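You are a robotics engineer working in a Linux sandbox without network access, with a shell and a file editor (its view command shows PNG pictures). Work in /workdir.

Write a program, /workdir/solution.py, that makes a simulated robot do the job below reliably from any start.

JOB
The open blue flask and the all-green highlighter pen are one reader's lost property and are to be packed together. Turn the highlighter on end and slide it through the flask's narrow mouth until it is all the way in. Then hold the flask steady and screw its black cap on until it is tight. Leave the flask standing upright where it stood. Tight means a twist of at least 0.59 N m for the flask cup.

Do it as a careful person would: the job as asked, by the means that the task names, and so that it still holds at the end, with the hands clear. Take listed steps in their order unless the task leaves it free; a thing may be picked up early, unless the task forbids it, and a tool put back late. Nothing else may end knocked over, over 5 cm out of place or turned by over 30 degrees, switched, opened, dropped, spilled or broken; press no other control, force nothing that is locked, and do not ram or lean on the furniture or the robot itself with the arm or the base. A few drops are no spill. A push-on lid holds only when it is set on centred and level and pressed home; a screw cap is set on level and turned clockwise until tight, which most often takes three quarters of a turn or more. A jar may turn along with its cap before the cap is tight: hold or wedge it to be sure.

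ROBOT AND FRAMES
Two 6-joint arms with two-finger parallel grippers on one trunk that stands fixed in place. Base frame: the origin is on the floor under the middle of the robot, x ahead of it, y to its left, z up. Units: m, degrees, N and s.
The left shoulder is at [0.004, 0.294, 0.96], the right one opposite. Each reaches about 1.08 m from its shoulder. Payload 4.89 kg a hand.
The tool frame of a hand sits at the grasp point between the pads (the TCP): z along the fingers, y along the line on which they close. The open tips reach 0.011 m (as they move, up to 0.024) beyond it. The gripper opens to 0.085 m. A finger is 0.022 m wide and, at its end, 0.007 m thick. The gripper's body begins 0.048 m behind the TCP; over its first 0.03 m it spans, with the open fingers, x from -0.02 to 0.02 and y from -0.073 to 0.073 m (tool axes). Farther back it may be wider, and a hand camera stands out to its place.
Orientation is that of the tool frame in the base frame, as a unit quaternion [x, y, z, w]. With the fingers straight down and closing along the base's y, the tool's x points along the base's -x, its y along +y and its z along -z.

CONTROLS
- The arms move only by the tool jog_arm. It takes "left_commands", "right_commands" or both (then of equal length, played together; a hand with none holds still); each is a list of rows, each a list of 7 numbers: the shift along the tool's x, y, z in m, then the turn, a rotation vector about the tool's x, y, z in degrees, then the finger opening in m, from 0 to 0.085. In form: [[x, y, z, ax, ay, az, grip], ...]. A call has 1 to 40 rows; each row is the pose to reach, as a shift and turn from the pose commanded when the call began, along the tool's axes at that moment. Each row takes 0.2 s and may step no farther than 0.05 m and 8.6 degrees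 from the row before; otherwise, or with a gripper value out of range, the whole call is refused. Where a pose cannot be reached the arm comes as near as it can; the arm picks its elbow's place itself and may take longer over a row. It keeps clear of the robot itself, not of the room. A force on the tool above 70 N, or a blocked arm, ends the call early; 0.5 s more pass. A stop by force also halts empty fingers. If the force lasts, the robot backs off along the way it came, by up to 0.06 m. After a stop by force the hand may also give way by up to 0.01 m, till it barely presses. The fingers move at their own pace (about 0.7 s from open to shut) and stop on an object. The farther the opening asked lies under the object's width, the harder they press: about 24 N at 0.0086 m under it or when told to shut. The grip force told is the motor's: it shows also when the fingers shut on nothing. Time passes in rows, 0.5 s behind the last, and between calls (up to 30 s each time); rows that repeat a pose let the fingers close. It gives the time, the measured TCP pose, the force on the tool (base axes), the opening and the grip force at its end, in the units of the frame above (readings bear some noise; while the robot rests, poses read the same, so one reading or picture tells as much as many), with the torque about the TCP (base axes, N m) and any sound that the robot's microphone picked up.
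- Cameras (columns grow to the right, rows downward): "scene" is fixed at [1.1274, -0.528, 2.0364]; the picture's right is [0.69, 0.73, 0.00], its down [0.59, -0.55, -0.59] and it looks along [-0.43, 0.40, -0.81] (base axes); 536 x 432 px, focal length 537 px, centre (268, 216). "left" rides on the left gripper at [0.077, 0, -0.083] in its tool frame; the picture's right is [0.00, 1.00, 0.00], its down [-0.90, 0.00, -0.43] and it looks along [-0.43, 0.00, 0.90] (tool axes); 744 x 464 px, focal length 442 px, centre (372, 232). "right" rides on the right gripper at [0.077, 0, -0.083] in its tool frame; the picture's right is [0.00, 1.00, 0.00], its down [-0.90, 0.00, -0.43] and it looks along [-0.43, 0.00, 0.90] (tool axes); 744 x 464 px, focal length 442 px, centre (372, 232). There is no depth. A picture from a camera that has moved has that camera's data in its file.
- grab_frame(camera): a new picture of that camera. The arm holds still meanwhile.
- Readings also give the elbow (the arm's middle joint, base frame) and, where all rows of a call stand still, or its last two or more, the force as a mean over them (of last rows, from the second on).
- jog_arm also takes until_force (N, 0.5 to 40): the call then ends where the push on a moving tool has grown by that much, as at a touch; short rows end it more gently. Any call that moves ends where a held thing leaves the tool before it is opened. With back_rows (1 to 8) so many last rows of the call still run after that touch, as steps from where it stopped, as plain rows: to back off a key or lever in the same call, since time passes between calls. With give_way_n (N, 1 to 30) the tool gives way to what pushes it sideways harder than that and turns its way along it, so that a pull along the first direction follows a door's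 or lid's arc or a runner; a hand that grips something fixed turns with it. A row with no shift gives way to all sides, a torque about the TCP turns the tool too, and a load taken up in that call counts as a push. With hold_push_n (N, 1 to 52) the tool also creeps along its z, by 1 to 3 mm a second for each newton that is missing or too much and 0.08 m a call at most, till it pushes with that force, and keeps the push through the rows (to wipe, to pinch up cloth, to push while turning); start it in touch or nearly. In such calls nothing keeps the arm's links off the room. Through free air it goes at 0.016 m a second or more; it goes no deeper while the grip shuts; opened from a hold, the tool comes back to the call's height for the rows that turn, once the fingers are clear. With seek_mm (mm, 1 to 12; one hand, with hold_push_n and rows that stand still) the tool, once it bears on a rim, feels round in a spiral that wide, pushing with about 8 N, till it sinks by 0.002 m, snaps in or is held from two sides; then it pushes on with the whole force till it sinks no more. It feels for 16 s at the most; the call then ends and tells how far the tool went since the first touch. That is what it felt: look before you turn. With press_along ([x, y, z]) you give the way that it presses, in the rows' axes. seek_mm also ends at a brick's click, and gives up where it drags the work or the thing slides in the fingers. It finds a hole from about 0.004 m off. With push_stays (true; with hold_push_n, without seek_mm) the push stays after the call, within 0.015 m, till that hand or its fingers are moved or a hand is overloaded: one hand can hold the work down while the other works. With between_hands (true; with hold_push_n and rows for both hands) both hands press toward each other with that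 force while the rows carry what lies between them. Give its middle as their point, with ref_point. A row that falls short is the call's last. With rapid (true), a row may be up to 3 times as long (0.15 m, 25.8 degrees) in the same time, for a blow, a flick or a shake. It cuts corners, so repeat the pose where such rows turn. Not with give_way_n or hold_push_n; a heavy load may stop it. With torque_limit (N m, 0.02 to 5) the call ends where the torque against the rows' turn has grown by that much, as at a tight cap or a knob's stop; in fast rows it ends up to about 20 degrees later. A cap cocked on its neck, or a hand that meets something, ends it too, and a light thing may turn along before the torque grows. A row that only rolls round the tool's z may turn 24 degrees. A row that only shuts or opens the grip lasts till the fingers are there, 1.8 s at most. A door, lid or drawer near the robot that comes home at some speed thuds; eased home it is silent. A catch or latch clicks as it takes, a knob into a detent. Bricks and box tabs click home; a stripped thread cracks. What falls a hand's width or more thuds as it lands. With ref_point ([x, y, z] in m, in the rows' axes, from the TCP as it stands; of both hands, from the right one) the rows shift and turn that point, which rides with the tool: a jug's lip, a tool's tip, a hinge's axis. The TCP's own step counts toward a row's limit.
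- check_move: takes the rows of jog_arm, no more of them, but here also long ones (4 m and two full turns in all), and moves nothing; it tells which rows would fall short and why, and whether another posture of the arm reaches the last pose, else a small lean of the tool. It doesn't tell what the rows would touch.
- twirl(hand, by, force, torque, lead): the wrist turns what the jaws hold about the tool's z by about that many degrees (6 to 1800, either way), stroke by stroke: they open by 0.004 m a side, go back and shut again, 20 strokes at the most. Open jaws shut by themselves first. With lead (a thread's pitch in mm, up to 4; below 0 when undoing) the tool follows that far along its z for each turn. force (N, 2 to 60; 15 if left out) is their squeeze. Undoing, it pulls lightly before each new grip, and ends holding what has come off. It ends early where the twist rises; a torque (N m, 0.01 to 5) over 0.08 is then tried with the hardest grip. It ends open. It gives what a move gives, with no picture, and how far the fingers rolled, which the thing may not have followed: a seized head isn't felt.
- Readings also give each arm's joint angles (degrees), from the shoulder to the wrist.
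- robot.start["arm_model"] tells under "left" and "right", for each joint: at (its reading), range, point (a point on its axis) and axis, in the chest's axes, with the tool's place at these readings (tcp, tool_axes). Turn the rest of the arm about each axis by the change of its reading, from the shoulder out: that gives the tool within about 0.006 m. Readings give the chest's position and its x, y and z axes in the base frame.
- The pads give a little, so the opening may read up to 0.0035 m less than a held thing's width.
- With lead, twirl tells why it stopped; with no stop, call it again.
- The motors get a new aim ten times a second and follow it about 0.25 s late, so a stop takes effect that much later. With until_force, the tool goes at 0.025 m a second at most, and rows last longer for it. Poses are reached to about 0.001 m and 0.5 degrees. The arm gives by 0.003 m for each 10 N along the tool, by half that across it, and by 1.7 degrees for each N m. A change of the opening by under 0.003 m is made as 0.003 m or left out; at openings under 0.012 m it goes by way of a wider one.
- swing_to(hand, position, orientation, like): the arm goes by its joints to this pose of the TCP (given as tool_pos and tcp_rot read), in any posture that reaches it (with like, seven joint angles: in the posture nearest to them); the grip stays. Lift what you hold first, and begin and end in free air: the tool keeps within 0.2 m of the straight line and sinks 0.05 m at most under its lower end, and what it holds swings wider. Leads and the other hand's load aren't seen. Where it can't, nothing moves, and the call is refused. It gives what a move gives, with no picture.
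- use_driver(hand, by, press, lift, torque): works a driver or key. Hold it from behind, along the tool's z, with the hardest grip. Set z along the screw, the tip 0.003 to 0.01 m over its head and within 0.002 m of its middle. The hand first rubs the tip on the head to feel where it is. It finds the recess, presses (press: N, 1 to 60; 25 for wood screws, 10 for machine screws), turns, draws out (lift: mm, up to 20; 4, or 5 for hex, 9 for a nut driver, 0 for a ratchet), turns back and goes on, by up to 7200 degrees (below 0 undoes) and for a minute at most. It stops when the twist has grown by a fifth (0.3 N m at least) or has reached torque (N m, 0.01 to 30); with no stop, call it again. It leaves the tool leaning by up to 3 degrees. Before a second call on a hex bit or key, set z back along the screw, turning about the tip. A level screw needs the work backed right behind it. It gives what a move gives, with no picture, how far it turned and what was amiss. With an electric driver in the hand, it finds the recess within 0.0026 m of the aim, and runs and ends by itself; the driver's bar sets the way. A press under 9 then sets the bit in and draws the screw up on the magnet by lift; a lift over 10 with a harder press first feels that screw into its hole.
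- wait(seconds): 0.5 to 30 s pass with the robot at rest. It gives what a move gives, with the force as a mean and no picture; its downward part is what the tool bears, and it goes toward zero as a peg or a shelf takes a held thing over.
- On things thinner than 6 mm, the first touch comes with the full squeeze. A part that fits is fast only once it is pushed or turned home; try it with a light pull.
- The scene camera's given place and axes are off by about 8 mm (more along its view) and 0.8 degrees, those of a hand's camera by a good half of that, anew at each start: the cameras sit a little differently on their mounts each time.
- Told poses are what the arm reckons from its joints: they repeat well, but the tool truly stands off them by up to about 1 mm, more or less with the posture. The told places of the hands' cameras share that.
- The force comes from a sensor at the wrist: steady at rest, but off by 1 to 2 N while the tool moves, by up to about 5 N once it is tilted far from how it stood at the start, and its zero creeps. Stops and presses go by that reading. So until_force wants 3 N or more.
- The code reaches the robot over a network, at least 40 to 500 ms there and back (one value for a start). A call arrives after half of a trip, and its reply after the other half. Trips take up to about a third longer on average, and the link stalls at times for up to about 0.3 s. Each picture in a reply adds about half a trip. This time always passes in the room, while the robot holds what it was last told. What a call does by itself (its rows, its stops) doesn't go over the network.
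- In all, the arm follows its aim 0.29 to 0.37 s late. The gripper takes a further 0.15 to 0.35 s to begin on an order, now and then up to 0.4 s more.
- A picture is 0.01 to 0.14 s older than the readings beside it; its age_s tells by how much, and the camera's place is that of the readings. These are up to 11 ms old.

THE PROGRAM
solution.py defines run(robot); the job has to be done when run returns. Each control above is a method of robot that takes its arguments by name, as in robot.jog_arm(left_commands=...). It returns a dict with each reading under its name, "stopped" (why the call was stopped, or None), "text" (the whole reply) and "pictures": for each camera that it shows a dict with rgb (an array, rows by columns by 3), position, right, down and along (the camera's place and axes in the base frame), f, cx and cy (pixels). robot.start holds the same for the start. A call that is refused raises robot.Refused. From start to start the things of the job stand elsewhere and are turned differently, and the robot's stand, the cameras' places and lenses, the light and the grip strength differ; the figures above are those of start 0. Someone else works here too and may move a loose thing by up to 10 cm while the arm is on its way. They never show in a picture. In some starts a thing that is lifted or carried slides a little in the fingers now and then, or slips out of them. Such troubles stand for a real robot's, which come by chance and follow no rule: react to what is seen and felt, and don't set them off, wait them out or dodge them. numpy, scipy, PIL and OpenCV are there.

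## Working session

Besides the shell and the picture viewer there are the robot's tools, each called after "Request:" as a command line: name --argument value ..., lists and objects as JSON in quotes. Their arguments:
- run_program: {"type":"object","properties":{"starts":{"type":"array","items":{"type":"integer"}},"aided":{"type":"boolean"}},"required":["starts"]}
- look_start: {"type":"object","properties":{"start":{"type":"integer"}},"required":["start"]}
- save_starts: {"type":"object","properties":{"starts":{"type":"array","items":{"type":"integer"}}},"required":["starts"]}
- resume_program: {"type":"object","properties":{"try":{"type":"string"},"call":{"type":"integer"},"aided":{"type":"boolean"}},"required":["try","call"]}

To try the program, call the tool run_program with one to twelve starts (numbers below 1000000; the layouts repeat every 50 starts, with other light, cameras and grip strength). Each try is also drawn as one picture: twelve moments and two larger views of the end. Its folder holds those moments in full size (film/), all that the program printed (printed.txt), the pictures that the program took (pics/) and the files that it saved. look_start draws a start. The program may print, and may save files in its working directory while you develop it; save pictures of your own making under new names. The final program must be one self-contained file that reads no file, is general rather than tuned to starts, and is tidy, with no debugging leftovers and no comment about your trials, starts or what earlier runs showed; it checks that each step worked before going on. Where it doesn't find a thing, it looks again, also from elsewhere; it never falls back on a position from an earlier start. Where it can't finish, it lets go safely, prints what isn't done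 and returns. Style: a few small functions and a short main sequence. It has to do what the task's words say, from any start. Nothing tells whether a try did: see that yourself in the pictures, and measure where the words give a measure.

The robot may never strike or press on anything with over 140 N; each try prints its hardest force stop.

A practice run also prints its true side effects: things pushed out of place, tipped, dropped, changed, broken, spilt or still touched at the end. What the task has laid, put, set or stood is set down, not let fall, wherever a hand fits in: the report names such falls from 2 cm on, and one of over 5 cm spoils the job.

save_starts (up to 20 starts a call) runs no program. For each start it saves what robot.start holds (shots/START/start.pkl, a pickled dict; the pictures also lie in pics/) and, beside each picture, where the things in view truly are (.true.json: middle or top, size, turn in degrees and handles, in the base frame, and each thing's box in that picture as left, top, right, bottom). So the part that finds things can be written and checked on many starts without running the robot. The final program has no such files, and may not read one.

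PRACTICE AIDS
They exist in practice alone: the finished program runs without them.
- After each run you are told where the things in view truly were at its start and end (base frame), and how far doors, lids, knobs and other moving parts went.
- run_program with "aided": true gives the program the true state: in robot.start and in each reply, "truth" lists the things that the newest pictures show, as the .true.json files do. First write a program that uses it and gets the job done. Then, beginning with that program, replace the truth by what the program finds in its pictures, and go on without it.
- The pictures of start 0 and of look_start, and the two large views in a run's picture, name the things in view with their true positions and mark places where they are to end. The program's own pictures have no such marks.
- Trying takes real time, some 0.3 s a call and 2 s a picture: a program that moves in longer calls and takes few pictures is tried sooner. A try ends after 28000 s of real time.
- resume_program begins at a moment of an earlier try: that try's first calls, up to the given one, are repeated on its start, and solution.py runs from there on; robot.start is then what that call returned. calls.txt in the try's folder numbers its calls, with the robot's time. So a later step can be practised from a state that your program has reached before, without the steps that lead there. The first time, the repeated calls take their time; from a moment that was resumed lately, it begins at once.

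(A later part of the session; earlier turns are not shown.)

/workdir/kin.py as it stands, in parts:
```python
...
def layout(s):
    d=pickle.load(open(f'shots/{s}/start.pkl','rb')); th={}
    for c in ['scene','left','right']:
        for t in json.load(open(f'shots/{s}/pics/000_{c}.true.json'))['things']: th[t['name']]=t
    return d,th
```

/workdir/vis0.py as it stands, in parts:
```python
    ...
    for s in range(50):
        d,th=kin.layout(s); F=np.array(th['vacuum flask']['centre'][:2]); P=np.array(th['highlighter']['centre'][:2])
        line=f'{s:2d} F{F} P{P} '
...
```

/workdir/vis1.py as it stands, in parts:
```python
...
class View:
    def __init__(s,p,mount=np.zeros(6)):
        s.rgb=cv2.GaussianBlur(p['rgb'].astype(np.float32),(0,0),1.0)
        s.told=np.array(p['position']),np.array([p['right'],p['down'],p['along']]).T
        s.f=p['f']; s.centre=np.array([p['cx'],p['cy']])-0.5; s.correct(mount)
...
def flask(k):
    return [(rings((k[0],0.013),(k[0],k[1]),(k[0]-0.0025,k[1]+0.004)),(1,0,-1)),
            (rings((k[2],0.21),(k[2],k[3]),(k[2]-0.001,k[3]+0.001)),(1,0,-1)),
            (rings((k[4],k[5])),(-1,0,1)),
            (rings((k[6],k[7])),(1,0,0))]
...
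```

View /workdir/m.png

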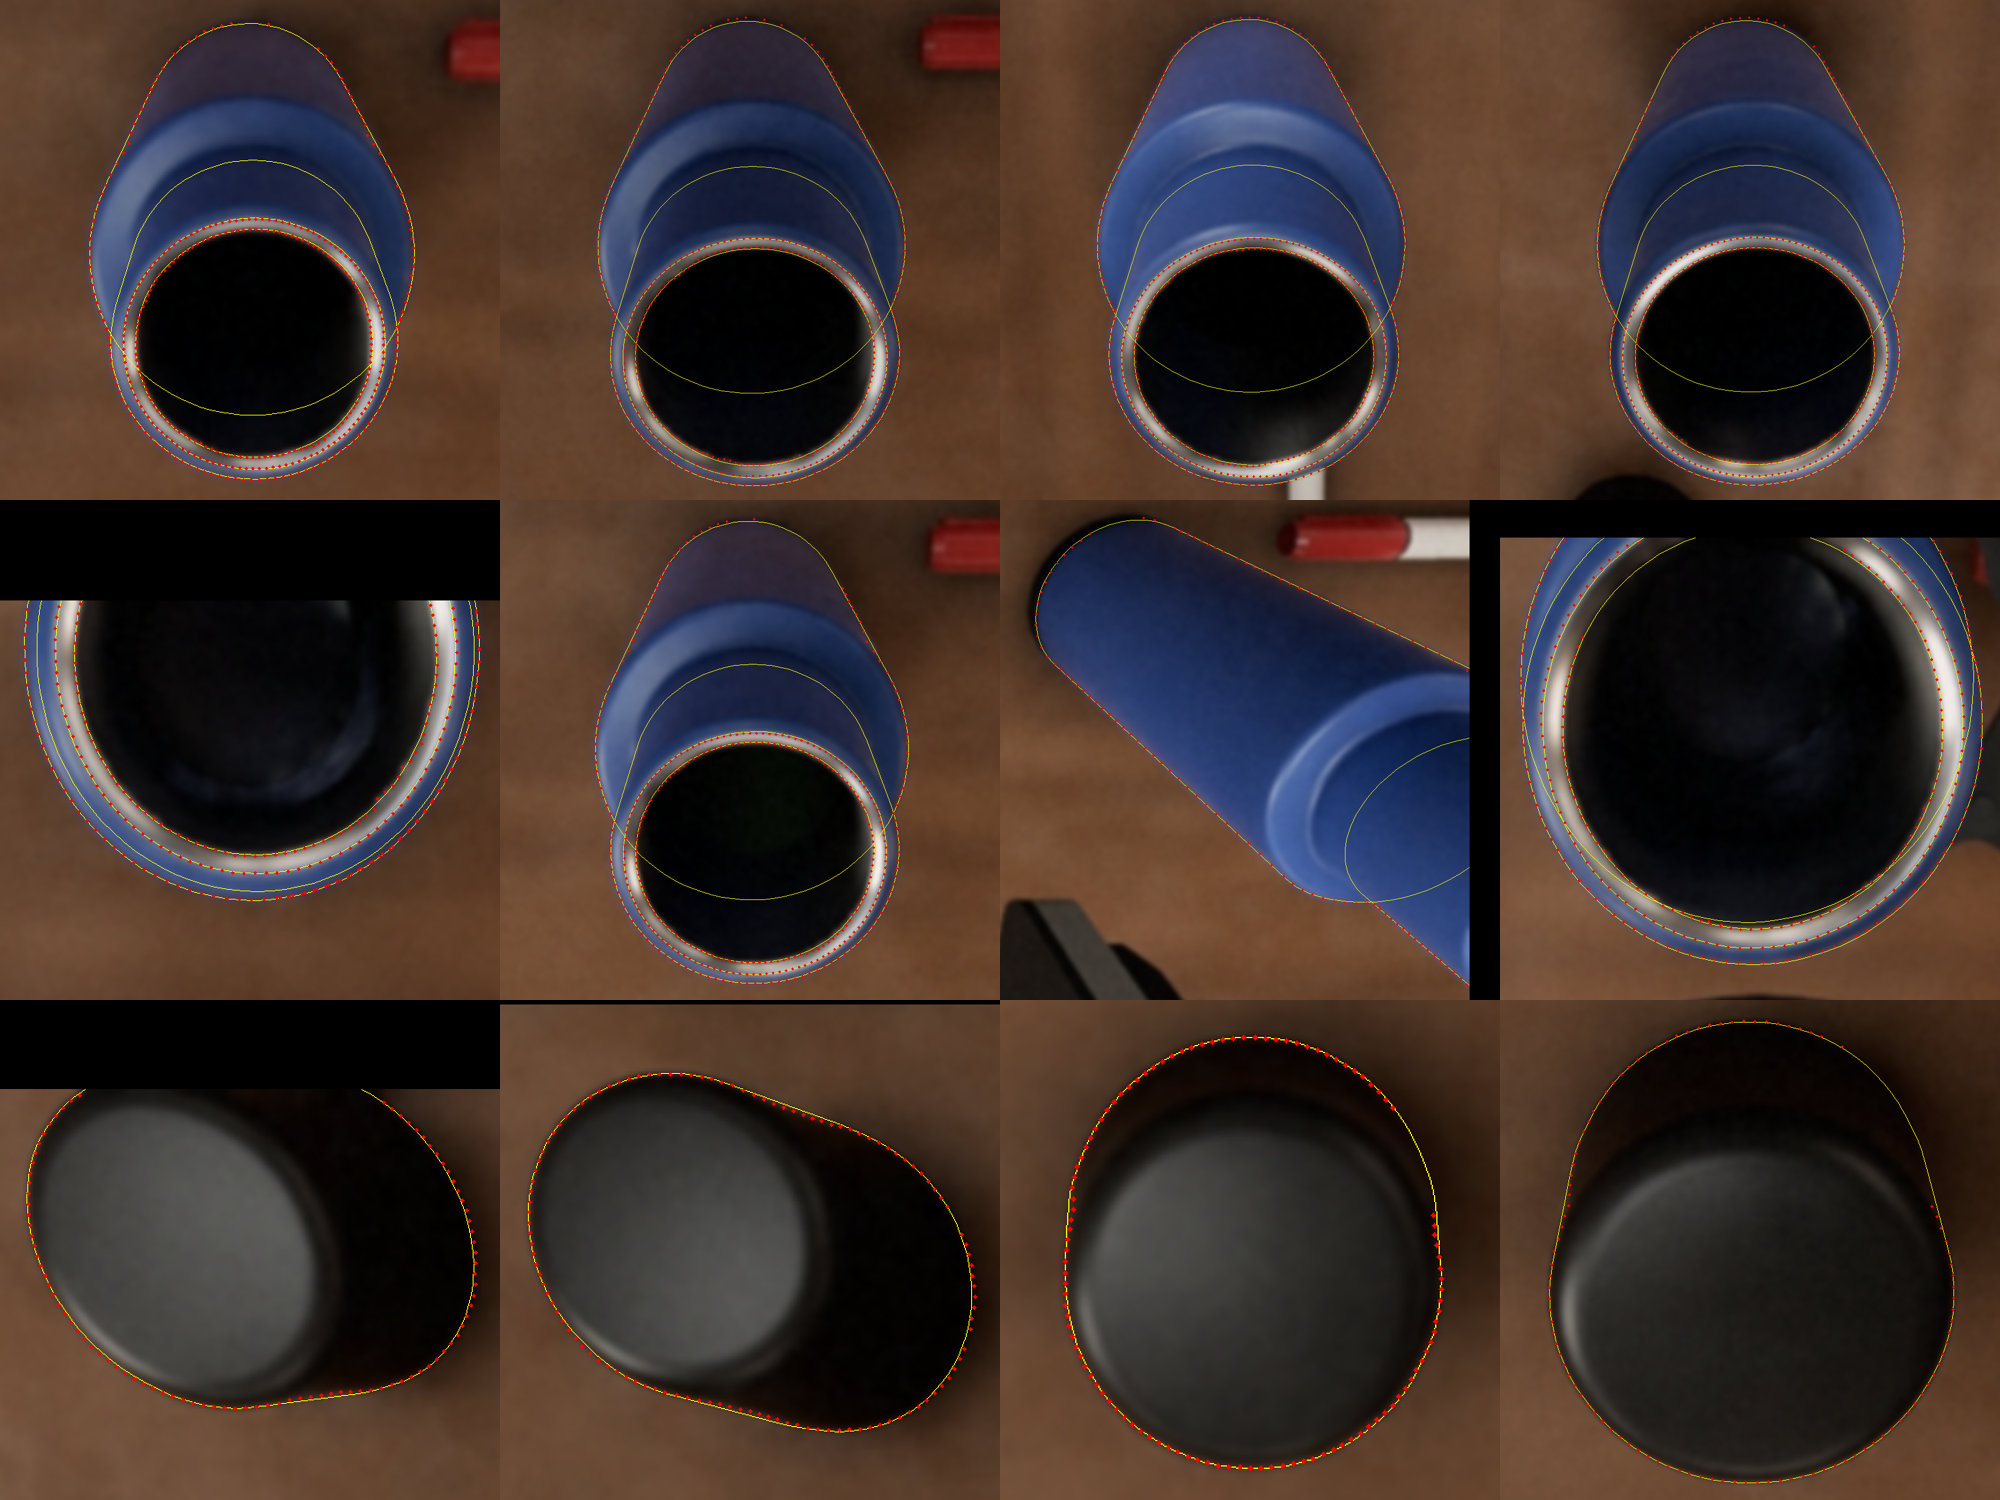

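```bash
cd /workdir && cat > parts/a_sight.py <<'EOF'
"""Slide the green highlighter into the blue flask, then screw the flask's black cap on tight.

The left hand carries the highlighter and steadies the flask. The right hand watches the flask and handles the cap.
A hand's pose is (x, y, z, yaw, pitch): pitch 0 points the fingers down, pitch 90 points them level along the yaw.
"""
import copy
from collections import namedtuple

import cv2
import numpy as np
from scipy.optimize import least_squares
from scipy.spatial.transform import Rotation

TABLE = 0.75
FLASK_HEIGHT, CAP_HEIGHT = 0.253, 0.066
PEN_RADIUS, PEN_GREEN_LENGTH = 0.0085, 0.111
UP = np.array([0.0, 0.0, 1.0])


class Trouble(Exception):
    """A step did not go as it should."""


def require(condition, complaint):
    if not condition:
        raise Trouble(complaint)


def heading(yaw):
    return np.array([np.cos(np.radians(yaw)), np.sin(np.radians(yaw)), 0.0])


def bearing(vector):
    return np.degrees(np.arctan2(vector[1], vector[0]))


def tool_axes(yaw, pitch):
    return Rotation.from_euler("ZY", np.stack([yaw, -pitch], -1), degrees=True).as_matrix() * [-1, 1, -1]


# ---------------------------------------------------------------- seeing

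def rings(*profile):
    """Points on a turned solid, given as (radius, height) pairs."""
    return np.array([radius * heading(yaw) + height * UP for radius, height in profile for yaw in range(0, 360, 4)])


# Each contour is a convex solid with the mix of red, green and blue that rises on crossing its outline outwards.
Shape = namedtuple("Shape", "name colour contours")
FLASK = Shape("flask", "blue", [(rings((0.038, 0.013), (0.038, 0.190), (0.0355, 0.194)), (1, 0, -1)),
                                (rings((0.0273, 0.21), (0.0273, 0.2523), (0.0263, 0.2533)), (1, 0, -1)),
                                (rings((0.0248, 0.2532)), (-1, 0, 1)),
                                (rings((0.0226, 0.2522)), (1, 0, 0))])
CAP = Shape("cap", "black", [(rings((0.0375, 0.001), (0.0375, 0.011), (0.0342, 0.0583), (0.0327, 0.0618),
                                    (0.0292, 0.0633)), (1, 0, -0.5))])
PEN = Shape("highlighter", "green", [])

# How far a fit may stray: the thing's shift and turn, then the camera's shift and turn on its mount.
ON_TABLE = np.r_[0.1, 0.1, np.zeros(10)]
LOOSE_MOUNT = np.r_[np.zeros(6), [0.004] * 3, [0.008] * 3]


class View:
    """A picture with its camera."""

    def __init__(self, picture):
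        self.rgb = cv2.GaussianBlur(picture["rgb"].astype(np.float32), (0, 0), 1.0)
        self.origin = np.array(picture["position"])
        self.axes = np.array([picture["right"], picture["down"], picture["along"]]).T
        self.focal, self.centre = picture["f"], np.array([picture["cx"], picture["cy"]]) - 0.5

    def remounted(self, change):
        view = copy.copy(self)
        view.origin = self.origin + self.axes @ change[:3]
        view.axes = self.axes @ Rotation.from_rotvec(change[3:]).as_matrix()
        return view

    def project(self, points):
        local = (points - self.origin) @ self.axes
        return self.centre + self.focal * local[:, :2] / np.maximum(local[:, 2:], 0.01)

    def cast(self, pixels, height):
        """Where the rays of these pixels meet a level plane."""
        rays = np.c_[(pixels - self.centre) / self.focal, np.ones(len(pixels))] @ self.axes.T
        return self.origin + rays * (height - self.origin[2]) / np.minimum(rays[:, 2:], -1e-3)

    def mask(self, colour):
        red, green, blue = self.rgb.transpose(2, 0, 1) + 4
        wood = (red > 1.12 * green) & (red > 1.3 * blue) & (green > 0.9 * blue)
        level = np.median(red[wood]) if wood.any() else 100
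        masks = {"wood": wood,
                 "blue": (blue > 1.4 * red) & (blue > 1.25 * green),
                 "green": (green > 1.15 * red) & (green > 1.2 * blue),
                 "black": (red - blue < 0.2 * level) & (np.maximum(red, blue) < 0.8 * level) & (blue < 1.4 * red)}
        return masks[colour].astype(np.uint8)

    def fill(self, pixels):
        hull = cv2.convexHull(np.rint(pixels).astype(np.int32))
        return cv2.fillConvexPoly(np.zeros(self.rgb.shape[:2], np.uint8), hull, 1)

    def wood_round(self, region):
        """The share of table top in a band round a region."""
        band = cv2.dilate(region, np.ones((13, 13))) > cv2.dilate(region, np.ones((5, 5)))
        return self.mask("wood")[band].mean() if band.any() else 0.0


def blobs(mask, least):
    count, labels, stats, _ = cv2.connectedComponentsWithStats(mask)
    return [np.argwhere(labels == k)[:, ::-1] for k in range(1, count) if stats[k, cv2.CC_STAT_AREA] >= least]


def in_workspace(place):
    return 0.12 < place[0] < 1.05 and abs(place[1]) < 0.9


def match_silhouette(view, solid, region, place):
    """Slides a solid over the table till it covers a region best; gives the overlap and the place."""
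    def overlap(at):
        pixels = view.project(solid + at)
        shown = view.fill(pixels)
        cut_off = max(0, cv2.contourArea(cv2.convexHull(pixels.astype(np.float32))) - np.count_nonzero(shown))
        return np.count_nonzero(shown & region) / (np.count_nonzero(shown | region) + 0.3 * cut_off)

    for step in (0.04, 0.02, 0.01, 0.005, 0.002):
        place = max((place + step * np.array([i, j, 0]) for i in (0, -1, 1) for j in (0, -1, 1)), key=overlap)
    return overlap(place), place


def spot_upright(view, shape):
    """Yields (score, place) for each blob that could be the shape standing on the table."""
    solid = np.vstack([points[::3] for points, _ in shape.contours])
    middle = solid[:, 2].max() / 2
    for pixels in blobs(cv2.morphologyEx(view.mask(shape.colour), cv2.MORPH_OPEN, np.ones((3, 3))), 100):
        place = view.cast(pixels.mean(0)[None], TABLE + middle)[0] - middle * UP
        if in_workspace(place):
            overlap, place = match_silhouette(view, solid, view.fill(pixels), place)
            wood = view.wood_round(view.fill(view.project(solid + place)))
            yield overlap * (wood if shape is CAP else 0.7 + 0.3 * wood), place


def spot_pen(view):
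    """Yields (score, middle and yaw) for each green blob that could be the highlighter lying on the table."""
    gap = int(0.008 * view.focal / (view.origin[2] - TABLE)) // 2 * 2 + 3
    for pixels in blobs(cv2.morphologyEx(view.mask("green"), cv2.MORPH_CLOSE, np.ones((gap, gap))), 25):
        points = view.cast(pixels, TABLE + PEN_RADIUS)
        middle = points.mean(0)
        if in_workspace(middle):
            _, spread, axes = np.linalg.svd(points - middle, full_matrices=False)
            length, width = spread[:2] * np.sqrt(12 / len(points))
            likeness = 1 - 8 * abs(length - PEN_GREEN_LENGTH) - 20 * abs(width - 2 * PEN_RADIUS)
            yield likeness * (0.6 + 0.4 * view.wood_round(view.fill(pixels))), np.r_[middle, bearing(axes[0])]


def spot(views, shape):
    """The rough places of a thing in these views, the likeliest first."""
    found = [hit for view in views for hit in (spot_pen(view) if shape is PEN else spot_upright(view, shape))]
    return [place for score, place in sorted(found, key=lambda hit: -hit[0]) if score > 0.45]


def placed(points, pose):
    return Rotation.from_rotvec(pose[3:6]).apply(points) + pose[:3]


def outline(view, points, pose):
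    """Evenly spread points of a solid that lie on its outline in a view."""
    pixels = view.project(placed(points, pose))
    hull = cv2.convexHull(pixels.astype(np.float32), returnPoints=False)[:, 0]
    hull = np.r_[hull, hull[0]]
    way = np.r_[0, np.cumsum(np.linalg.norm(np.diff(pixels[hull], axis=0), axis=1))]
    stations = np.linspace(0, way[-1], 120, endpoint=False)
    return np.stack([np.interp(stations, way, values) for values in points[hull].T], 1)


def edges(view, contour, pose, span):
    """Looks across a contour's outline for edges; gives the solid's points, their edge pixels and the normals."""
    points = outline(view, contour[0], pose)
    pixels = view.project(placed(points, pose))
    tangents = np.roll(pixels, -1, 0) - np.roll(pixels, 1, 0)
    normals = tangents[:, ::-1] * [1, -1] / (np.linalg.norm(tangents, axis=1, keepdims=True) + 1e-9)
    offsets = np.arange(-span - 1, span + 1.1, 0.25)
    grid = (pixels[:, None] + offsets[:, None] * normals[:, None]).astype(np.float32)
    profiles = cv2.remap(view.rgb @ np.float32(contour[1]), grid, None, cv2.INTER_LINEAR, borderValue=np.nan)
    slopes = np.nan_to_num(profiles[:, 8:] - profiles[:, :-8])
    peaks = slopes.max(1)
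    weights = np.maximum(slopes - 0.8 * peaks[:, None], 1e-9)
    shifts = weights @ offsets[4:-4] / weights.sum(1)
    clear = (peaks > max(4, 0.35 * np.percentile(peaks, 80))) & (np.abs(shifts) < span - 0.5)
    return points[clear], (pixels + shifts[:, None] * normals)[clear], normals[clear]


def fit(views, shape, place, freedom=ON_TABLE, spans=(20, 10, 5, 3)):
    """Fits a shape to its edges; gives its pose, the camera's change and the share of edges met in the worst view."""
    guess = np.r_[place, np.zeros(12 - len(place))]
    scales, strays = np.diag(freedom)[:, freedom > 0], np.zeros(np.count_nonzero(freedom))

    def misses(state):
        return [np.concatenate([np.sum((seen.project(placed(points, state)) - pixels) * normals, 1)
                                for points, pixels, normals in found])
                for seen, found in zip([view.remounted(state[6:]) for view in views], marks)]

    for span in spans:
        state = guess + scales @ strays
        marks = [[edges(view.remounted(state[6:]), contour, state, span) for contour in shape.contours] for view in views]
        strays = least_squares(lambda x: np.concatenate(misses(guess + scales @ x) + [x * span / 6]), strays,
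                               loss="cauchy", f_scale=span / 6, max_nfev=20).x
    state = guess + scales @ strays
    share = min(np.sum(np.abs(miss) < 1.2) for miss in misses(state)) / (120 * len(shape.contours))
    return state[:6], state[6:], share
EOF
cat > parts/b_arm.py <<'EOF'


# ---------------------------------------------------------------- moving

OPEN = 0.085
TRAVEL = 1.10
UPPER_ARM, FOREARM, SIDE_STEP, WRIST, HAND = 0.425, 0.392, 0.1333, 0.0997, 0.242
JOINT_RANGE = np.array([[-170, -95, 2, -66, 5, -175], [170, 112, 164, 273, 170, 175]])
CAMERA = np.array([0.077, 0.0, -0.083])

# Bodies are covered with balls (x, y, z, radius); those of the hand are given in the tool's axes.
HAND_BALLS = np.array([(0, 0.047, 0, 0.013), (0, -0.047, 0, 0.013), (0, 0.05, -0.05, 0.026), (0, -0.05, -0.05, 0.026),
                       (0, 0, -0.085, 0.04), (0, 0, -0.13, 0.04), (0, 0, -0.18, 0.042), (0, 0, -HAND, 0.058),
                       (*CAMERA, 0.032), (-0.04, 0, -0.09, 0.022)])
TRUNK_BALLS = np.array([(0, 0, z, 0.06) for z in np.arange(0.85, 1.7, 0.08)]
                       + [(0.06, y, z, 0.08) for y in (-0.42, 0.42) for z in (0.86, 0.96)])
FLASK_BALLS = np.array([(0, 0, z, 0.04) for z in np.arange(0.03, 0.19, 0.03)] + [(0, 0, 0.232, 0.032)])
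CAP_BALLS = np.array([(0, 0, 0.03, 0.045)])
NO_BALLS = np.zeros((0, 4))


def path_through(poses, step=0.03, turn=7.0):
    """Short steps along straight lines through these poses, with a halt at each."""
    path = []
    for start, goal in zip(poses, poses[1:]):
        change = goal - start
        count = int(max(np.linalg.norm(change[:3]) / step, np.linalg.norm(change[3:]) / turn)) + 1
        path += [*np.linspace(start, goal, count + 1)[1:], goal]
    return np.array(path)


def raised(pose, height):
    return np.r_[pose[:2], max(pose[2], height), pose[3:]]


def gap_between(balls, others):
    balls = balls.reshape(-1, 1, 4)
    return np.min(np.linalg.norm(balls[..., :3] - others[:, :3], axis=2) - balls[..., 3] - others[:, 3])


class Arm:
    """One arm with its gripper and its camera."""

    def __init__(self, robot, side):
        self.robot, self.side = robot, side
        self.mirror = 1 if side == "right" else -1
        self.base = np.array([0.06, -0.42 * self.mirror, 0.96])
        self.grip, self.load, self.mount = OPEN, NO_BALLS, np.zeros(6)
        self.take(robot.start)

    def take(self, reply):
        self.reply = reply
        self.axes = Rotation.from_quat(self.read("tcp_rot")).as_matrix()
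        joints = self.read("joint angles")
        rough_yaw = self.mirror * (joints[0] - joints[6])
        yaw = rough_yaw + (bearing(self.axes[:, 1]) - 90 - rough_yaw + 180) % 360 - 180
        self.pose = np.r_[self.read("tool_pos"), yaw, np.degrees(np.arctan2(-self.axes[2, 0], -self.axes[2, 2]))]

    def read(self, name):
        return np.array(self.reply[f"{self.side}_{name}"])

    def look(self):
        return View(self.robot.grab_frame(camera=self.side)["pictures"][self.side]).remounted(self.mount)

    def outward(self, place):
        """The yaw that points from the arm's base to a place."""
        return bearing(place[:3] - self.base)

    def commands(self, path):
        turns = Rotation.from_matrix(self.axes.T @ tool_axes(path[:, 3], path[:, 4])).as_rotvec(degrees=True)
        rows = np.c_[(path[:, :3] - self.pose[:3]) @ self.axes, turns, np.full(len(path), self.grip)]
        return {f"{self.side}_commands": rows.tolist()}

    def move(self, *goals, step=0.03, **options):
        """Moves through the goals; tells whether the last was reached with no stop."""
        path = np.vstack([path_through([self.pose, *goals], step), goals[-1]])
        for part in np.array_split(path, len(path) // 25 + 1):
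            self.take(self.robot.jog_arm(**self.commands(part), **options))
            if self.reply["stopped"]:
                return False
        return bool(np.all(np.abs(self.pose - goals[-1]) < [0.004, 0.004, 0.004, 2, 2]))

    def reach(self, *goals, **options):
        require(self.move(*goals, **options), f"the {self.side} hand was stopped short")

    def set_grip(self, opening):
        """Drives the fingers; gives the opening at which they come to rest."""
        self.grip = opening
        self.take(self.robot.jog_arm(**self.commands(np.tile(self.pose, (6, 1)))))
        return self.read("width")

    def posture(self, path):
        """The joint angles at each pose of a path and the balls that cover the arm there."""
        axes = tool_axes(path[:, 3], path[:, 4])
        x, y, z = axes.transpose(2, 0, 1)
        wrist = path[:, :3] - HAND * z - self.base
        with np.errstate(invalid="ignore"):
            pan = np.arctan2(wrist[:, 1], wrist[:, 0]) - self.mirror * np.arcsin(SIDE_STEP / np.hypot(*wrist.T[:2]))
            out = np.stack([np.cos(pan), np.sin(pan), 0 * pan], 1)
            side = np.cross(UP, out)
            link = np.cross(z, side) / np.linalg.norm(np.cross(z, side), axis=1, keepdims=True)
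            knuckle = wrist - WRIST * link
            far, high = np.sum(knuckle * out, 1), knuckle[:, 2]
            bend = np.arccos((far ** 2 + high ** 2 - UPPER_ARM ** 2 - FOREARM ** 2) / (2 * UPPER_ARM * FOREARM))
        lean = np.arctan2(far, high) - np.arctan2(FOREARM * np.sin(bend), UPPER_ARM + FOREARM * np.cos(bend))
        joints = [self.mirror * pan, lean, bend, lean + bend + np.arctan2(link[:, 2], np.sum(link * out, 1)),
                  np.arccos(self.mirror * np.sum(z * side, 1)),
                  self.mirror * np.arctan2(np.sum(y * link, 1), -np.sum(x * link, 1))]
        elbow = UPPER_ARM * (np.sin(lean)[:, None] * out + np.cos(lean)[:, None] * UP)
        aside = self.mirror * SIDE_STEP * side
        links = np.vstack([np.linspace(aside, elbow + aside, 6), np.linspace(elbow, knuckle - aside, 6), [knuckle]])
        hand = np.vstack([HAND_BALLS, self.load])
        centres = np.vstack([links + self.base, path[:, :3] + np.einsum("nij,kj->kni", axes, hand[:, :3])])
        radii = np.r_[np.full(len(links), 0.06), hand[:, 3]]
        return np.degrees(joints).T, np.dstack([centres, np.outer(radii, np.ones(len(path)))])

    def balls(self, *poses):
        return self.posture(np.array(poses or [self.pose]))[1].reshape(-1, 4)

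    def clearance(self, path, obstacles):
        """The least gap along a path; a degree left at a joint counts as 2 mm."""
        joints, balls = self.posture(path)
        if np.isnan(joints).any() or np.abs(np.diff(joints, axis=0)).max(initial=0) > 40:
            return -1.0
        slack = 0.002 * min((joints - JOINT_RANGE[0]).min(), (JOINT_RANGE[1] - joints).min())
        table = np.min(balls[..., 2] - balls[..., 3]) - TABLE + 0.02
        return min(slack, table, gap_between(balls[10:], TRUNK_BALLS), gap_between(balls, obstacles))

    def routes(self, goal):
        """Ways to a pose: over the top of everything, by way of the arm's hub, or lower down."""
        height = max(TRAVEL, min(self.pose[2], goal[2]))
        hub = np.r_[0.48, -0.3 * self.mirror, 1.2, 15 * self.mirror, 0]
        return [[raised(self.pose, height), raised(goal, height), goal],
                [raised(self.pose, height), hub, raised(goal, height), goal],
                [raised(self.pose, 0.87), hub, raised(goal, 0.87), goal]]

    def allowed(self, path):
        rows = path[np.linspace(0, len(path) - 1, min(len(path), 40)).astype(int)]
        return f"{self.side} hand would fall short" not in self.robot.check_move(**self.commands(rows))

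    def go(self, options, obstacles, work_obstacles=None):
        """Picks the first roomy one of several moves, each a list of poses, goes to its beginning and returns it."""
        plans = []
        for poses in options:
            work = path_through([poses[0], *poses])
            room = min(0.03, self.clearance(work, obstacles if work_obstacles is None else work_obstacles))
            for rank, route in enumerate(self.routes(poses[0]) if room > 0 else []):
                way = path_through([self.pose, *route])
                gap = min(room, self.clearance(way[2:], obstacles) + 0.01)
                if gap > 0:
                    plans.append((gap - 0.012 * rank, route, poses, np.vstack([way, work])))
        for _, route, poses, path in sorted(plans, key=lambda plan: -plan[0])[:25]:
            if self.allowed(path):
                self.reach(*route)
                return poses
        raise Trouble(f"the {self.side} hand finds no clear way")
EOF
cat > tplan.py <<'EOF'
import sys,pickle,time,kin,numpy as np
exec(open('parts/a_sight.py').read()+open('parts/b_arm.py').read())
np.set_printoptions(precision=2,suppress=True,linewidth=220)
caps=pickle.load(open('caps.pkl','rb'))
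class Fake:
    def __init__(s,d): s.start=d
Arm.allowed=lambda s,p: True
def mv(s,*g,**k):
    s.last=len(g); s.low=len(g)==4 and g[0][2]<1.0; s.pose=np.array(g[-1]); return True
Arm.move=mv
def viewpoint(target,distance,yaw,pitch):
    return np.r_[target-tool_axes(yaw,pitch)@(CAMERA+distance*np.array([-0.14,0,0.99])),yaw,pitch]
def at(b,p): return b+np.r_[p[:3],0]
rng=np.random.default_rng(int(sys.argv[1])); mag=float(sys.argv[2])
for s in range(50):
    d,th=kin.layout(s); F=np.r_[th['vacuum flask']['centre'][:2],TABLE]; P=np.r_[th['highlighter']['centre'][:2],TABLE]; py=th['highlighter']['yaw']; C=caps[s].copy()
    edge=max(C[0]-0.2,0.16)
    for X in (F,P,C):
        for _ in range(100):
            Y=X+mag*heading(rng.uniform(0,360))
            if Y[0]>min(edge+0.05,X[0]) and all(np.linalg.norm(Y-Z)>0.1 for Z in (F,P,C) if Z is not X): X[:]=Y; break
    L,R=Arm(Fake(d),'left'),Arm(Fake(d),'right'); out=f'{s:2d} F{F[:2]} '; bad=False
    def go(tag,A,options,work=None,extra=()):
        global out,bad
        O=R if A is L else L
        parts={'F':at(FLASK_BALLS,F),'C':at(CAP_BALLS,C) if not len(R.load) else NO_BALLS,'O':O.balls()}
        obs=np.vstack([*parts.values(),*extra]); w=None if work is None else np.vstack([v for k,v in parts.items() if k!=work]+list(extra))
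        try:
            p=A.go(options,obs,w); room=A.clearance(path_through([p[0],*p]),obs if w is None else w)
            out+=f' {tag}({p[0][3]-A.outward(p[0]):.0f},{p[0][4]:.0f}'+(f',gap{room*1000:.0f}' if room<0.025 else '')+(',hub' if A.last==4 else '')+('LOW' if A.low else '')+')'; return p
        except Trouble: out+=f' {tag}(FAIL)'; bad=True; return [A.pose]
    def park(A):
        o=out; go('park',A,[[np.r_[0.42,-0.5*A.mirror,1.18,0,0]]])
        if 'FAIL' not in out[len(o):]: globals()['out']=o
    park(L); M=F+FLASK_HEIGHT*UP
    for t in (0,-120,120):
        go('v',R,[[viewpoint(M,dd,R.outward(F)+t*k,pt)] for k in (1,0.7,0.4) for dd,pt in ((0.18,0),(0.2,15),(0.25,30),(0.3,45))] + [[viewpoint(M,.18,R.outward(F)+t+k,0)] for k in (30,-30)])
    park(R)
    go('pv',L,[[viewpoint(P,dd,L.outward(P)+t,pt)] for dd,pt in ((0.42,0),(0.42,15),(0.45,30),(0.45,-15)) for t in (0,45,-45,90,-90,135,-135)])
    ys=sorted((py+180*k for k in range(-2,3)),key=lambda y:abs(y-L.outward(P)))
    p=go('pick',L,[[np.r_[P[:2],0.86,y,0],np.r_[(P+0.035*heading(y))[:2],0.82,y,0],np.r_[(P+0.035*heading(y))[:2],0.776,y,0]] for y in ys])
    L.pose=raised(p[-1],0.87); L.load=np.array([(x,0,0.0175,0.012) for x in (0.04,0.07,0.1)])
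    p=go('ins',L,[[np.r_[(F-0.0175*heading(y))[:2],z,y,90] for z in (1.14,1.02)] for y in L.outward(F)+np.array([0,-15,15,-30,30,-45,45,-60,60,-75,75,-90,90])],'F')
    L.load=NO_BALLS; park(L)
    go('cv',R,[[viewpoint(C,dd,R.outward(C)+t,pt)] for dd,pt in ((0.42,0),(0.42,15),(0.45,30),(0.45,-15)) for t in (0,45,-45,90,-90,135,-135)])
    p=go('cap',R,[[np.r_[C[:2],z,y,0] for z in (0.88,0.78)] for y in R.outward(C)+np.array(sorted(range(-180,181,15),key=abs))],'C')
    R.load=np.array([(0,0,0.0,0.045)]); park(R)
    r=np.linalg.norm((F-R.base)[:2]); F2=F+(R.base-F)*[1,1,0]*max(0,1-0.81/r)
    screw=R.balls(*[np.r_[F2[:2],z,y,0] for z in (0.98,1.09) for y in (0,90,180,270)])
    p=go('hold',L,[[np.r_[(G-b*heading(y))[:2],0.88,y,pt] for G,b in ((F,0.07),(F,0.005),(F2,0.005))] for pt in (70,80,60) for y in L.outward(F)+np.array([0,-15,15,-30,30,-45,45,-60,60,-75,75,-90,90])],'F')
    L.pose=p[-1]; F=F2; out+=f' armgap{1000*gap_between(screw,L.balls()):.0f}'
    go('stage',R,[[viewpoint(F+FLASK_HEIGHT*UP,0.18,y,0),np.r_[F[:2],1.05,y,0],np.r_[F[:2],0.98,y,0]] for y in R.outward(F)+np.array(sorted(range(-160,161,20),key=abs))],'F')
    if bad or mag==0: print(out)
EOF
time python tplan.py 0 0
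```

```text
 0 F[ 0.73 -0.1 ]  v(0,0) v(-116,0) v(116,0) pv(-0,0) pick(24,0) ins(46,90) cv(0,0) cap(0,0) hold(0,70) armgap15 stage(0,0,gap15)
 1 F[ 0.3  -0.03]  v(0,0) v(-114,0) v(114,0) pv(0,0) pick(22,0,gap22) ins(-31,90,gap12) cv(0,0) cap(0,0,gap24) hold(-51,70) armgap11 stage(0,0,gap15)
 2 F[ 0.35 -0.07]  v(-0,0) v(-114,0) v(114,0) pv(0,0) pick(44,0) ins(-31,90) cv(-0,0) cap(0,0) hold(-17,70) armgap11 stage(-0,0,gap15)
 3 F[ 0.38 -0.08]  v(0,0) v(-114,0) v(114,0) pv(-0,0) pick(88,0) ins(0,90,gap24) cv(0,0) cap(0,0,gap12) hold(-17,70) armgap12 stage(0,0,gap15)
 4 F[ 0.33 -0.15]  v(0,0) v(-113,0) v(113,0) pv(-0,0) pick(45,0) ins(-0,90) cv(0,0) cap(90,0,gap12) hold(0,70) armgap15 stage(18,0,gap15)
 5 F[ 0.41 -0.34]  v(0,0) v(-112,0) v(112,0) pv(0,0) pick(21,0) ins(-0,90) cv(-0,0) cap(-15,0,gap13) hold(0,70) armgap15 stage(-18,0,gap15)
 6 F[ 0.31 -0.11]  v(0,0) v(-113,0) v(113,0) pv(0,0) pick(10,0) ins(-15,90) cv(0,0) cap(0,0,gap21) hold(-17,70) armgap9 stage(0,0,gap15)
 7 F[ 0.4  -0.19]  v(0,0) v(-113,0) v(113,0) pv(0,0) pick(56,0) ins(0,90) cv(0,0) cap(0,0,gap22) hold(0,70) armgap15 stage(-36,0,gap15)
 8 F[ 0.73 -0.11]  v(0,0) v(-116,0) v(116,0) pv(-0,0) pick(78,0) ins(-31,90) cv(0,0) cap(0,0) hold(0,70) armgap15 stage(0,0,gap15)
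 9 F[ 0.36 -0.2 ]  v(0,0) v(-113,0) v(113,0) pv(0,0) pick(-54,0) ins(0,90) cv(-0,0) cap(0,0,gap13) hold(0,70) armgap15 stage(18,0,gap15)
10 F[ 0.47 -0.06]  v(0,0) v(-115,0) v(115,0) pv(0,0) pick(-7,0) ins(0,90) cv(0,0) cap(0,0) hold(0,70) armgap15 stage(-37,0,gap15)
11 F[ 0.27 -0.04]  v(0,0) v(-114,0) v(114,0) pv(0,0) pick(-77,0) ins(-16,90,gap4) cv(-0,0) cap(0,0) hold(-51,70) armgap13 stage(0,0,gap15)
12 F[ 0.62 -0.05]  v(0,0) v(-116,0) v(116,0) pv(0,0) pick(38,0) ins(-0,90) cv(0,0) cap(0,0) hold(0,70) armgap15 stage(-19,0,gap15)
13 F[ 0.72 -0.15]  v(0,0) v(-116,0) v(116,0) pv(0,0) pick(-45,0) ins(0,90) cv(0,0) cap(0,0) hold(0,70) armgap15 stage(0,0,gap15)
14 F[ 0.29 -0.12]  v(0,0) v(-113,0) v(113,0) pv(-0,0) pick(79,0,gap19) ins(-15,90) cv(0,0) cap(0,0) hold(-17,70) armgap9 stage(0,0,gap15)
15 F[ 0.38 -0.01]  v(-0,0) v(-115,0) v(115,0) pv(0,0) pick(26,0) ins(31,90,gap24) cv(-0,0) cap(FAIL) hold(34,70) armgap14 stage(-18,0,gap15)
16 F[ 0.27 -0.09]  v(-0,0) v(-113,0) v(113,0) pv(-0,0) pick(6,0) ins(-31,90,gap22) cv(0,0) cap(0,0) hold(-51,70) armgap14 stage(-0,0,gap15)
17 F[ 0.82 -0.14]  v(0,15) v(-117,0) v(117,0) pv(-0,0) pick(37,0) ins(-15,90) cv(0,0) cap(0,0) hold(0,70) armgap15 stage(-76,0,gap15)
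18 F[ 0.4  -0.23]  v(0,0) v(-113,0) v(113,0) pv(0,0) pick(42,0) ins(0,90) cv(-0,0) cap(0,0,gap9) hold(0,70) armgap15 stage(-36,0,gap15)
19 F[ 0.42 -0.14]  v(0,0) v(-114,0) v(114,0) pv(0,0) pick(89,0,gap20) ins(0,90) cv(0,0) cap(0,0) hold(0,70) armgap15 stage(18,0,gap15)
20 F[ 0.22 -0.09]  v(0,0) v(-113,0) v(113,0) pv(0,0) pick(28,0) ins(-31,90,gap16) cv(0,0) cap(0,0,gap15) hold(-51,70) armgap15 stage(0,0,gap15)
21 F[ 0.37 -0.14]  v(0,0) v(-113,0) v(113,0) pv(0,0) pick(-74,0) ins(-31,90) cv(0,0) cap(0,0,gap21) hold(0,70) armgap15 stage(18,0,gap15)
22 F[0.28 0.03]  v(0,0) v(-115,0) v(115,0) pv(-0,0) pick(44,0) ins(31,90,gap1) cv(-0,0) cap(0,0) hold(-68,70) armgap15 stage(0,0,gap15)
23 F[ 0.38 -0.07]  v(0,0) v(-114,0) v(114,0) pv(0,0) pick(-6,0,gap20) ins(-15,90) cv(0,0) cap(0,0,gap11) hold(-17,70) armgap12 stage(0,0,gap15)
24 F[ 0.32 -0.15]  v(0,0) v(-113,0) v(113,0) pv(0,0) pick(79,0,gap9) ins(0,90) cv(-0,0) cap(45,0,gap23) hold(0,70) armgap15 stage(18,0,gap15)
25 F[ 0.66 -0.23]  v(0,0) v(-116,0) v(116,0) pv(0,0) pick(31,0) ins(-15,90) cv(0,0) cap(0,0) hold(-0,70) armgap15 stage(-18,0,gap15)
26 F[ 0.77 -0.28]  v(0,0) v(-116,0) v(116,0) pv(0,0) pick(45,0) ins(-0,90) cv(0,0) cap(0,0) hold(-0,70) armgap15 stage(0,0,gap15)
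27 F[ 0.43 -0.21]  v(0,0) v(-114,0) v(114,0) pv(0,0) pick(-73,0) ins(0,90) cv(-0,0) cap(0,0,gap10) hold(0,70) armgap15 stage(-36,0,gap15)
28 F[ 0.71 -0.16]  v(0,0) v(-116,0) v(116,0) pv(-0,0) pick(37,0) ins(-31,90) cv(-0,0) cap(0,0) hold(0,70) armgap15 stage(0,0,gap15)
29 F[ 0.42 -0.27]  v(-0,0) v(-113,0) v(113,0) pv(0,0) pick(-55,0) ins(0,90) cv(0,0) cap(0,0,gap12) hold(0,70) armgap15 stage(-36,0,gap15)
30 F[ 0.42 -0.04]  v(0,0) v(-115,0) v(115,0) pv(0,0) pick(21,0) ins(-31,90) cv(-0,0) cap(0,0,gap22) hold(-17,70) armgap14 stage(18,0,gap15)
31 F[ 0.58 -0.11]  v(0,0) v(-116,0) v(116,0) pv(-0,0) pick(31,0) ins(0,90) cv(0,0) cap(0,0) hold(0,70) armgap15 stage(-18,0,gap15)
32 F[ 0.74 -0.15]  v(-0,0) v(-116,0) v(116,0) pv(0,0) pick(-77,0) ins(0,90) cv(-0,0) cap(0,0) hold(0,70) armgap15 stage(-0,0,gap15)
33 F[ 0.36 -0.04]  v(0,0) v(-114,0) v(114,0) pv(0,0) pick(84,0,gap12) ins(31,90) cv(0,0) cap(0,0,gap23) hold(-51,70) armgap10 stage(0,0,gap15)
34 F[ 0.35 -0.02]  v(0,0) v(-115,0) v(115,0) pv(0,0) pick(-84,0) ins(31,90,gap24) cv(0,0) cap(0,0,gap11) hold(-51,70) armgap9 stage(0,0,gap15)
35 F[ 0.85 -0.05]  v(0,15) v(-50,30) v(50,30) pv(0,0) pick(-28,0) ins(-46,90) cv(0,0) cap(0,0) hold(0,70) armgap15 stage(-76,0,gap15)
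36 F[ 0.31 -0.18]  v(-0,0) v(-112,0) v(112,0) pv(0,0) pick(10,0,gap21) ins(0,90) cv(0,0) cap(15,0,gap14) hold(0,70) armgap14 stage(17,0,gap15)
37 F[0.43 0.32]  v(-0,15) v(-117,0) v(117,0) pv(0,0) pick(24,0) ins(47,90,gap5) cv(0,0) cap(0,0,gap25) hold(-70,70) armgap11 stage(-76,0,gap15)
38 F[0.76 0.01]  v(0,15) v(-117,0) v(117,0) pv(0,0) pick(-80,0) ins(0,90) cv(0,0) cap(0,0) hold(-0,70) armgap15 stage(-76,0,gap15)
39 F[0.31 0.04]  v(0,0) v(-115,0) v(115,0) pv(0,0) pick(75,0,gap22) ins(31,90,gap3) cv(0,0) cap(0,0,gap12) hold(-68,70) armgap15 stage(0,0,gap15)
40 F[ 0.66 -0.12]  v(0,0) v(-116,0) v(116,0) pv(0,0) pick(-75,0) ins(46,90) cv(-0,0) cap(0,0) hold(-0,70) armgap15 stage(-19,0,gap15)
41 F[ 0.47 -0.12]  v(0,0) v(-115,0) v(115,0) pv(0,0) pick(45,0) ins(15,90) cv(0,0) cap(0,0) hold(0,70) armgap15 stage(-36,0,gap15)
42 F[ 0.34 -0.19]  v(0,0) v(-112,0) v(112,0) pv(-0,0) pick(-18,0) ins(0,90) cv(0,0) cap(FAIL) hold(-0,70) armgap15 stage(18,0,gap15)
43 F[ 0.4  -0.04]  v(0,0) v(-115,0) v(115,0) pv(0,0) pick(-11,0) ins(-31,90) cv(-0,0) cap(0,0,gap5) hold(-17,70) armgap13 stage(0,0,gap15)
44 F[ 0.77 -0.26]  v(0,0) v(-116,0) v(116,0) pv(-0,0) pick(32,0) ins(0,90) cv(0,0) cap(15,0) hold(0,70) armgap15 stage(0,0,gap15)
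45 F[0.77 0.08]  v(0,30) v(-50,30) v(50,30) pv(0,0) pick(53,0) ins(-15,90) cv(0,0) cap(0,0) hold(0,70) armgap15 stage(-76,0,gap15)
46 F[ 0.26 -0.21]  v(0,0) v(-110,0) v(110,0) pv(0,0) pick(-52,0) ins(-0,90) cv(-0,0) cap(0,0,gap1) hold(-0,70) armgap12 stage(0,0,gap15)
47 F[ 0.42 -0.08]  v(0,0) v(-115,0) v(115,0) pv(0,0) pick(9,0) ins(31,90) cv(0,0) cap(0,0,gap16) hold(0,70) armgap15 stage(18,0,gap15)
48 F[ 0.42 -0.22]  v(0,0) v(-113,0) v(113,0) pv(0,0) pick(-74,0,gap22) ins(0,90) cv(-0,0) cap(0,0,gap5) hold(0,70) armgap15 stage(-36,0,gap15)
49 F[ 0.4  -0.02]  v(-0,0) v(-115,0) v(115,0) pv(-0,0) pick(2,0) ins(31,90) cv(0,0) cap(0,0,gap21) hold(34,70) armgap14 stage(-18,0,gap15)
real	0m30.500s
user	0m30.230s
sys	0m0.272s
```

```bash
cd /workdir && cat > t2.py <<'EOF'
import sys,pickle,time,kin,numpy as np
exec(open('parts/a_sight.py').read()+open('parts/b_arm.py').read())
np.set_printoptions(precision=0,suppress=True,linewidth=220)
class Fake:
    def __init__(s,d): s.start=d
d,_=kin.layout(0); L=Arm(Fake(d),'left')
offs=np.arange(-150,151,15); print('      ',offs*1.)
far=np.array([[5,5,5,0.]])
for F in [(0.28,0.03),(0.43,0.32),(0.22,-0.09),(0.31,0.04),(0.25,0.12),(0.35,0.36)]:
    F=np.r_[F,TABLE]; print(F[:2]*1000,1000*np.linalg.norm((F-L.base)[:2]))
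    for pt in (90,80,70,60):
        print('ins',pt,np.array([max(-9,1000*L.clearance(path_through([np.r_[(F-0.0175*heading(y))[:2],z,y,pt] for z in (1.14,1.14,1.02)]),far)) for y in L.outward(F)+offs]))
    for pt in (80,70,60,50):
        print('hld',pt,np.array([max(-9,1000*L.clearance(path_through([np.r_[(F-b*heading(y))[:2],z,y,pt] for b,z in ((.07,1.1),(.07,.88),(0.005,.88))]),far)) for y in L.outward(F)+offs]))
y=L.outward(np.r_[0.28,0.03,0])
for o in (-75,-60,-45,0,45,60): print(o,L.posture(np.array([np.r_[0.28,0.03,1.02,y+o,90]]))[0])
EOF
python t2.py
```

```text
       [-150. -135. -120. -105.  -90.  -75.  -60.  -45.  -30.  -15.    0.   15.   30.   45.   60.   75.   90.  105.  120.  135.  150.]
[280.  30.] 447.7722635447622
ins 90 [-9. -9. -9. -9. -9. -9. -9. -9. -9. -9. -9. -9.  1. -9. -9. -9. -9. -9. -9. -9. -9.]
ins 80 [-7. -4. -0.  4. 10. 18. 31. 24. 10. -9. -9.  7. 25. -9. -9. -9. -9. 24. 15.  7.  2.]
ins 70 [-4.  2. 10. 18. 29. 44. 50. 36. 20. -9. -9.  9. 23. -9. -9. -9. -9. -2. 38. 24. 13.]
ins 60 [-2.  8. 19. 32. 48. 68. 62. 50. 29. 14. 11. 16. 27. -8. -9. -9. -9. -9. 51. 39. 24.]
hld 80 [-7. -4. -1.  3.  7. 13. 21. 20. -9. -9. -9. -9. -9. -9. -9. -9. -9. 21. 12.  5.  1.]
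hld 70 [-5.  1.  8. 15. 24. 35. 48. 28. -9. -9. -9. -9.  2. -9. -9. -9. -9.  0. 32. 20. 11.]
hld 60 [-2.  7. 17. 28. 41. 56. 51. 28. -9. -9. -9. -9. 11. -9. -9. -9. -9. -9. 49. 35. 22.]
hld 50 [ 0. 13. 26. 40. 56. 70. 51. 30.  5. -9. -9. -9. 11. -9. -9. -9. -9. -9. 38. 48. 31.]
[430. 320.] 383.275357934736
ins 90 [-9. -9. -9. -9. -9. -9. -9. -9. -9. -9. -9. -9. -9.  6.  3. -9. -9. -9. -9. -9. -9.]
ins 80 [-8. -5. -2.  2.  6. 12. 19. 29. 29. 18. -9. -9. -2. 26. 12.  1. 19. 25. 14.  7.  2.]
ins 70 [-6.  0.  7. 14. 22. 33. 46. 46. 29. 14. -9. -9. -5. 22. 29. 20. 30. 47. 36. 23. 13.]
ins 60 [-4.  5. 15. 26. 38. 53. 65. 47. 30. 14. -9. -9. 10. 25. 40. 40. 45. 57. 57. 39. 25.]
hld 80 [-8. -5. -2.  1.  4.  8. 12. 16. -9. -9. -9. -9. -9. -5.  1.  0. 16. 19. 11.  5.  1.]
hld 70 [-6. -1.  5. 11. 18. 26. 34. 19. -9. -9. -9. -9. -9. 15. 21. 20. 28. 45. 31. 20. 11.]
hld 60 [-5.  4. 13. 22. 32. 43. 39. 17. -9. -9. -9. -9. -9. 12. 29. 40. 44. 56. 49. 34. 21.]
hld 50 [-3.  9. 20. 32. 46. 55. 37. 19. -9. -9. -9. -9. -9. 11. 29. 43. 60. 69. 66. 47. 32.]
[220. -90.] 534.5091205957107
ins 90 [-9. -9. -9. -9. -9. -9. -9. -9. 18. 12.  7. 12. -9. -9. -9. -9. -9. -9. -9. -9. -9.]
ins 80 [-6. -3.  2.  7. 15. 27. 26. 10. 25. 34. 31. 33. -9. -9. -9. -9. -9. 30. 16.  7.  2.]
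ins 70 [-3.  5. 13. 24. 38. 55. 38. 30. 40. 33. 31. 29. -9. -9. -9. -9. -9. 21. 39. 24. 13.]
ins 60 [ 1. 12. 24. 39. 59. 66. 54. 50. 47. 38. 37. 23. -9. -9. -9. -9. -9. 11. 60. 40. 24.]
hld 80 [-9. -3.  1.  5. 11. 21. 24. 10. 12. -8. -9. -9. -9. -9. -9. -9. -9. 24. -9. -9. -9.]
hld 70 [-3.  4. 11. 20. 32. 49. 37. 30. 21. 12. -1.  6. -9. -9. -9. -9. -9. 20. -9. -9. -9.]
hld 60 [ 0. 10. 22. 35. 51. 64. 53. 46. 24. 14. 13. 21. -9. -9. -9. -9. -9.  8. -4. -9. -9.]
hld 50 [ 3. 17. 32. 48. 68. 78. 71. 49. 30. 19. 17. 22. -9. -9. -9. -9. -9. -9. 23. -3. 14.]
[310.  40.] 454.86261662176634
ins 90 [-9. -9. -9. -9. -9. -9. -9. -9. -9. -9. -9. -9.  3. -9. -9. -9. -9. -9. -9. -9. -9.]
ins 80 [-7. -4.  0.  5. 10. 19. 33. 22. 10. -9. -9. 11. 27. -9. -9. -9. -9. 28. 15.  7.  2.]
ins 70 [-4.  3. 10. 19. 30. 45. 49. 35. 20. -5. -9. 12. 26. -4. -9. -9. -9. 29. 38. 24. 13.]
ins 60 [-1.  9. 20. 33. 49. 69. 61. 51. 29. 16. 13. 18. 29.  5. -9. -9. -9. 18. 59. 39. 24.]
hld 80 [-7. -4. -1.  3.  8. 14. 22. 18. -9. -9. -9. -9. -9. -9. -9. -9. -9. 22. 12.  5.  1.]
hld 70 [-5.  2.  8. 16. 25. 36. 47. 29. -9. -9. -9. -9.  5. -9. -9. -9. -9. 32. 32. 20. 11.]
hld 60 [-2.  7. 17. 28. 41. 58. 53. 29. -9. -9. -9. -9. 13. -9. -9. -9. -9. 19. 51. 35. 22.]
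hld 50 [ 0. 13. 26. 41. 57. 72. 52. 32.  9. -9. -9. -9. 13. -9. -9. -9. -9.  8. 68. 48. 31.]
[250. 120.] 355.10561809129405
ins 90 [-9. -9. -9. -9. -9. -9. -9. -9. -9. -9. -9. -9. -9. -2. -9. -9. -9. -9. -9. -9. -9.]
ins 80 [-8. -6. -2.  1.  5.  9. 14. 20. 24. -9. -9. -9. -9. 18. -8. -9. -9. -9. 13.  7.  2.]
ins 70 [-7. -1.  5. 12. 19. 28. 38. 45. 33. 33. -9. -9. -9. 15. -8. -9. -9. -9.  7. 23. 13.]
ins 60 [-5.  4. 13. 23. 34. 47. 62. 47. 35. 29. -9. -9. -8. 19. -5. -9. -9. -9. -3. 38. 25.]
hld 80 [-9. -6. -3. -0.  3.  6.  9. 10. -9. -9. -9. -9. -9. -9. -8. -9. -9. -9. 10.  5.  1.]
hld 70 [-7. -2.  4.  9. 15. 22. 28. 16. -9. -9. -9. -9. -9.  7. -4. -9. -9. -9. 13. 19. 11.]
hld 60 [-6.  2. 11. 19. 28. 38. 34. 14. -9. -9. -9. -9. -9. -5. -8. -9. -9. -9. -4. 33. 21.]
hld 50 [-4.  7. 18. 29. 41. 49. 32. 14. -9. -9. -9. -9. -9. -9. -8. -9. -9. -9. -9. 47. 32.]
[350. 360.] 296.1418578992169
ins 90 [-9 -9 -9 -9 -9 -9 -9 -9 -9 -9 -9 -9 -9 -9 -9 -9 -9 -9 -9 -9 -9]
ins 80 [-9. -7. -4. -2.  1.  4.  6.  6. -0. -9. -9. -9. -9. -9.  3.  7. 26. 22. 12.  6.  2.]
ins 70 [-9. -4.  2.  7. 12. 18. 22. 24. 13. -9. -9. -9. -9. -9. 18. 22. 35. 51. 34. 22. 13.]
ins 60 [-8. -0.  8. 16. 24. 33. 40. 44. 34. -9. -9. -9. -9.  4. 24. 40. 48. 60. 54. 38. 25.]
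hld 80 [-9. -7. -5. -3. -0.  1.  2.  1. -9. -9. -9. -9. -9. -9. -9.  4. 23. 16.  9.  4.  1.]
hld 70 [-9. -4.  0.  5.  9. 13. 15.  9. -9. -9. -9. -9. -9. -9.  9. 21. 33. 40. 28. 18. 11.]
hld 60 [-8. -1.  6. 13. 19. 25. 25.  9. -9. -9. -9. -9. -9. -9. -1. 22. 42. 58. 45. 32. 21.]
hld 50 [-8.  2. 11. 21. 30. 38. 23. 10. -9. -9. -9. -9. -9. -9. -3. 21. 38. 54. 62. 46. 32.]
-75 [[  12.   17.  112.   39.   33. -180.]]
-60 [[   8.   10.  122.   41.   23. -180.]]
-45 [[   5.    1.  131.   43.   11. -180.]]
0 [[ 20.  37. 158. 285.  50.  -0.]]
45 [[ 68.  35. 137. 262. 143.   0.]]
60 [[ 73.  37. 127. 254. 163.   0.]]
```

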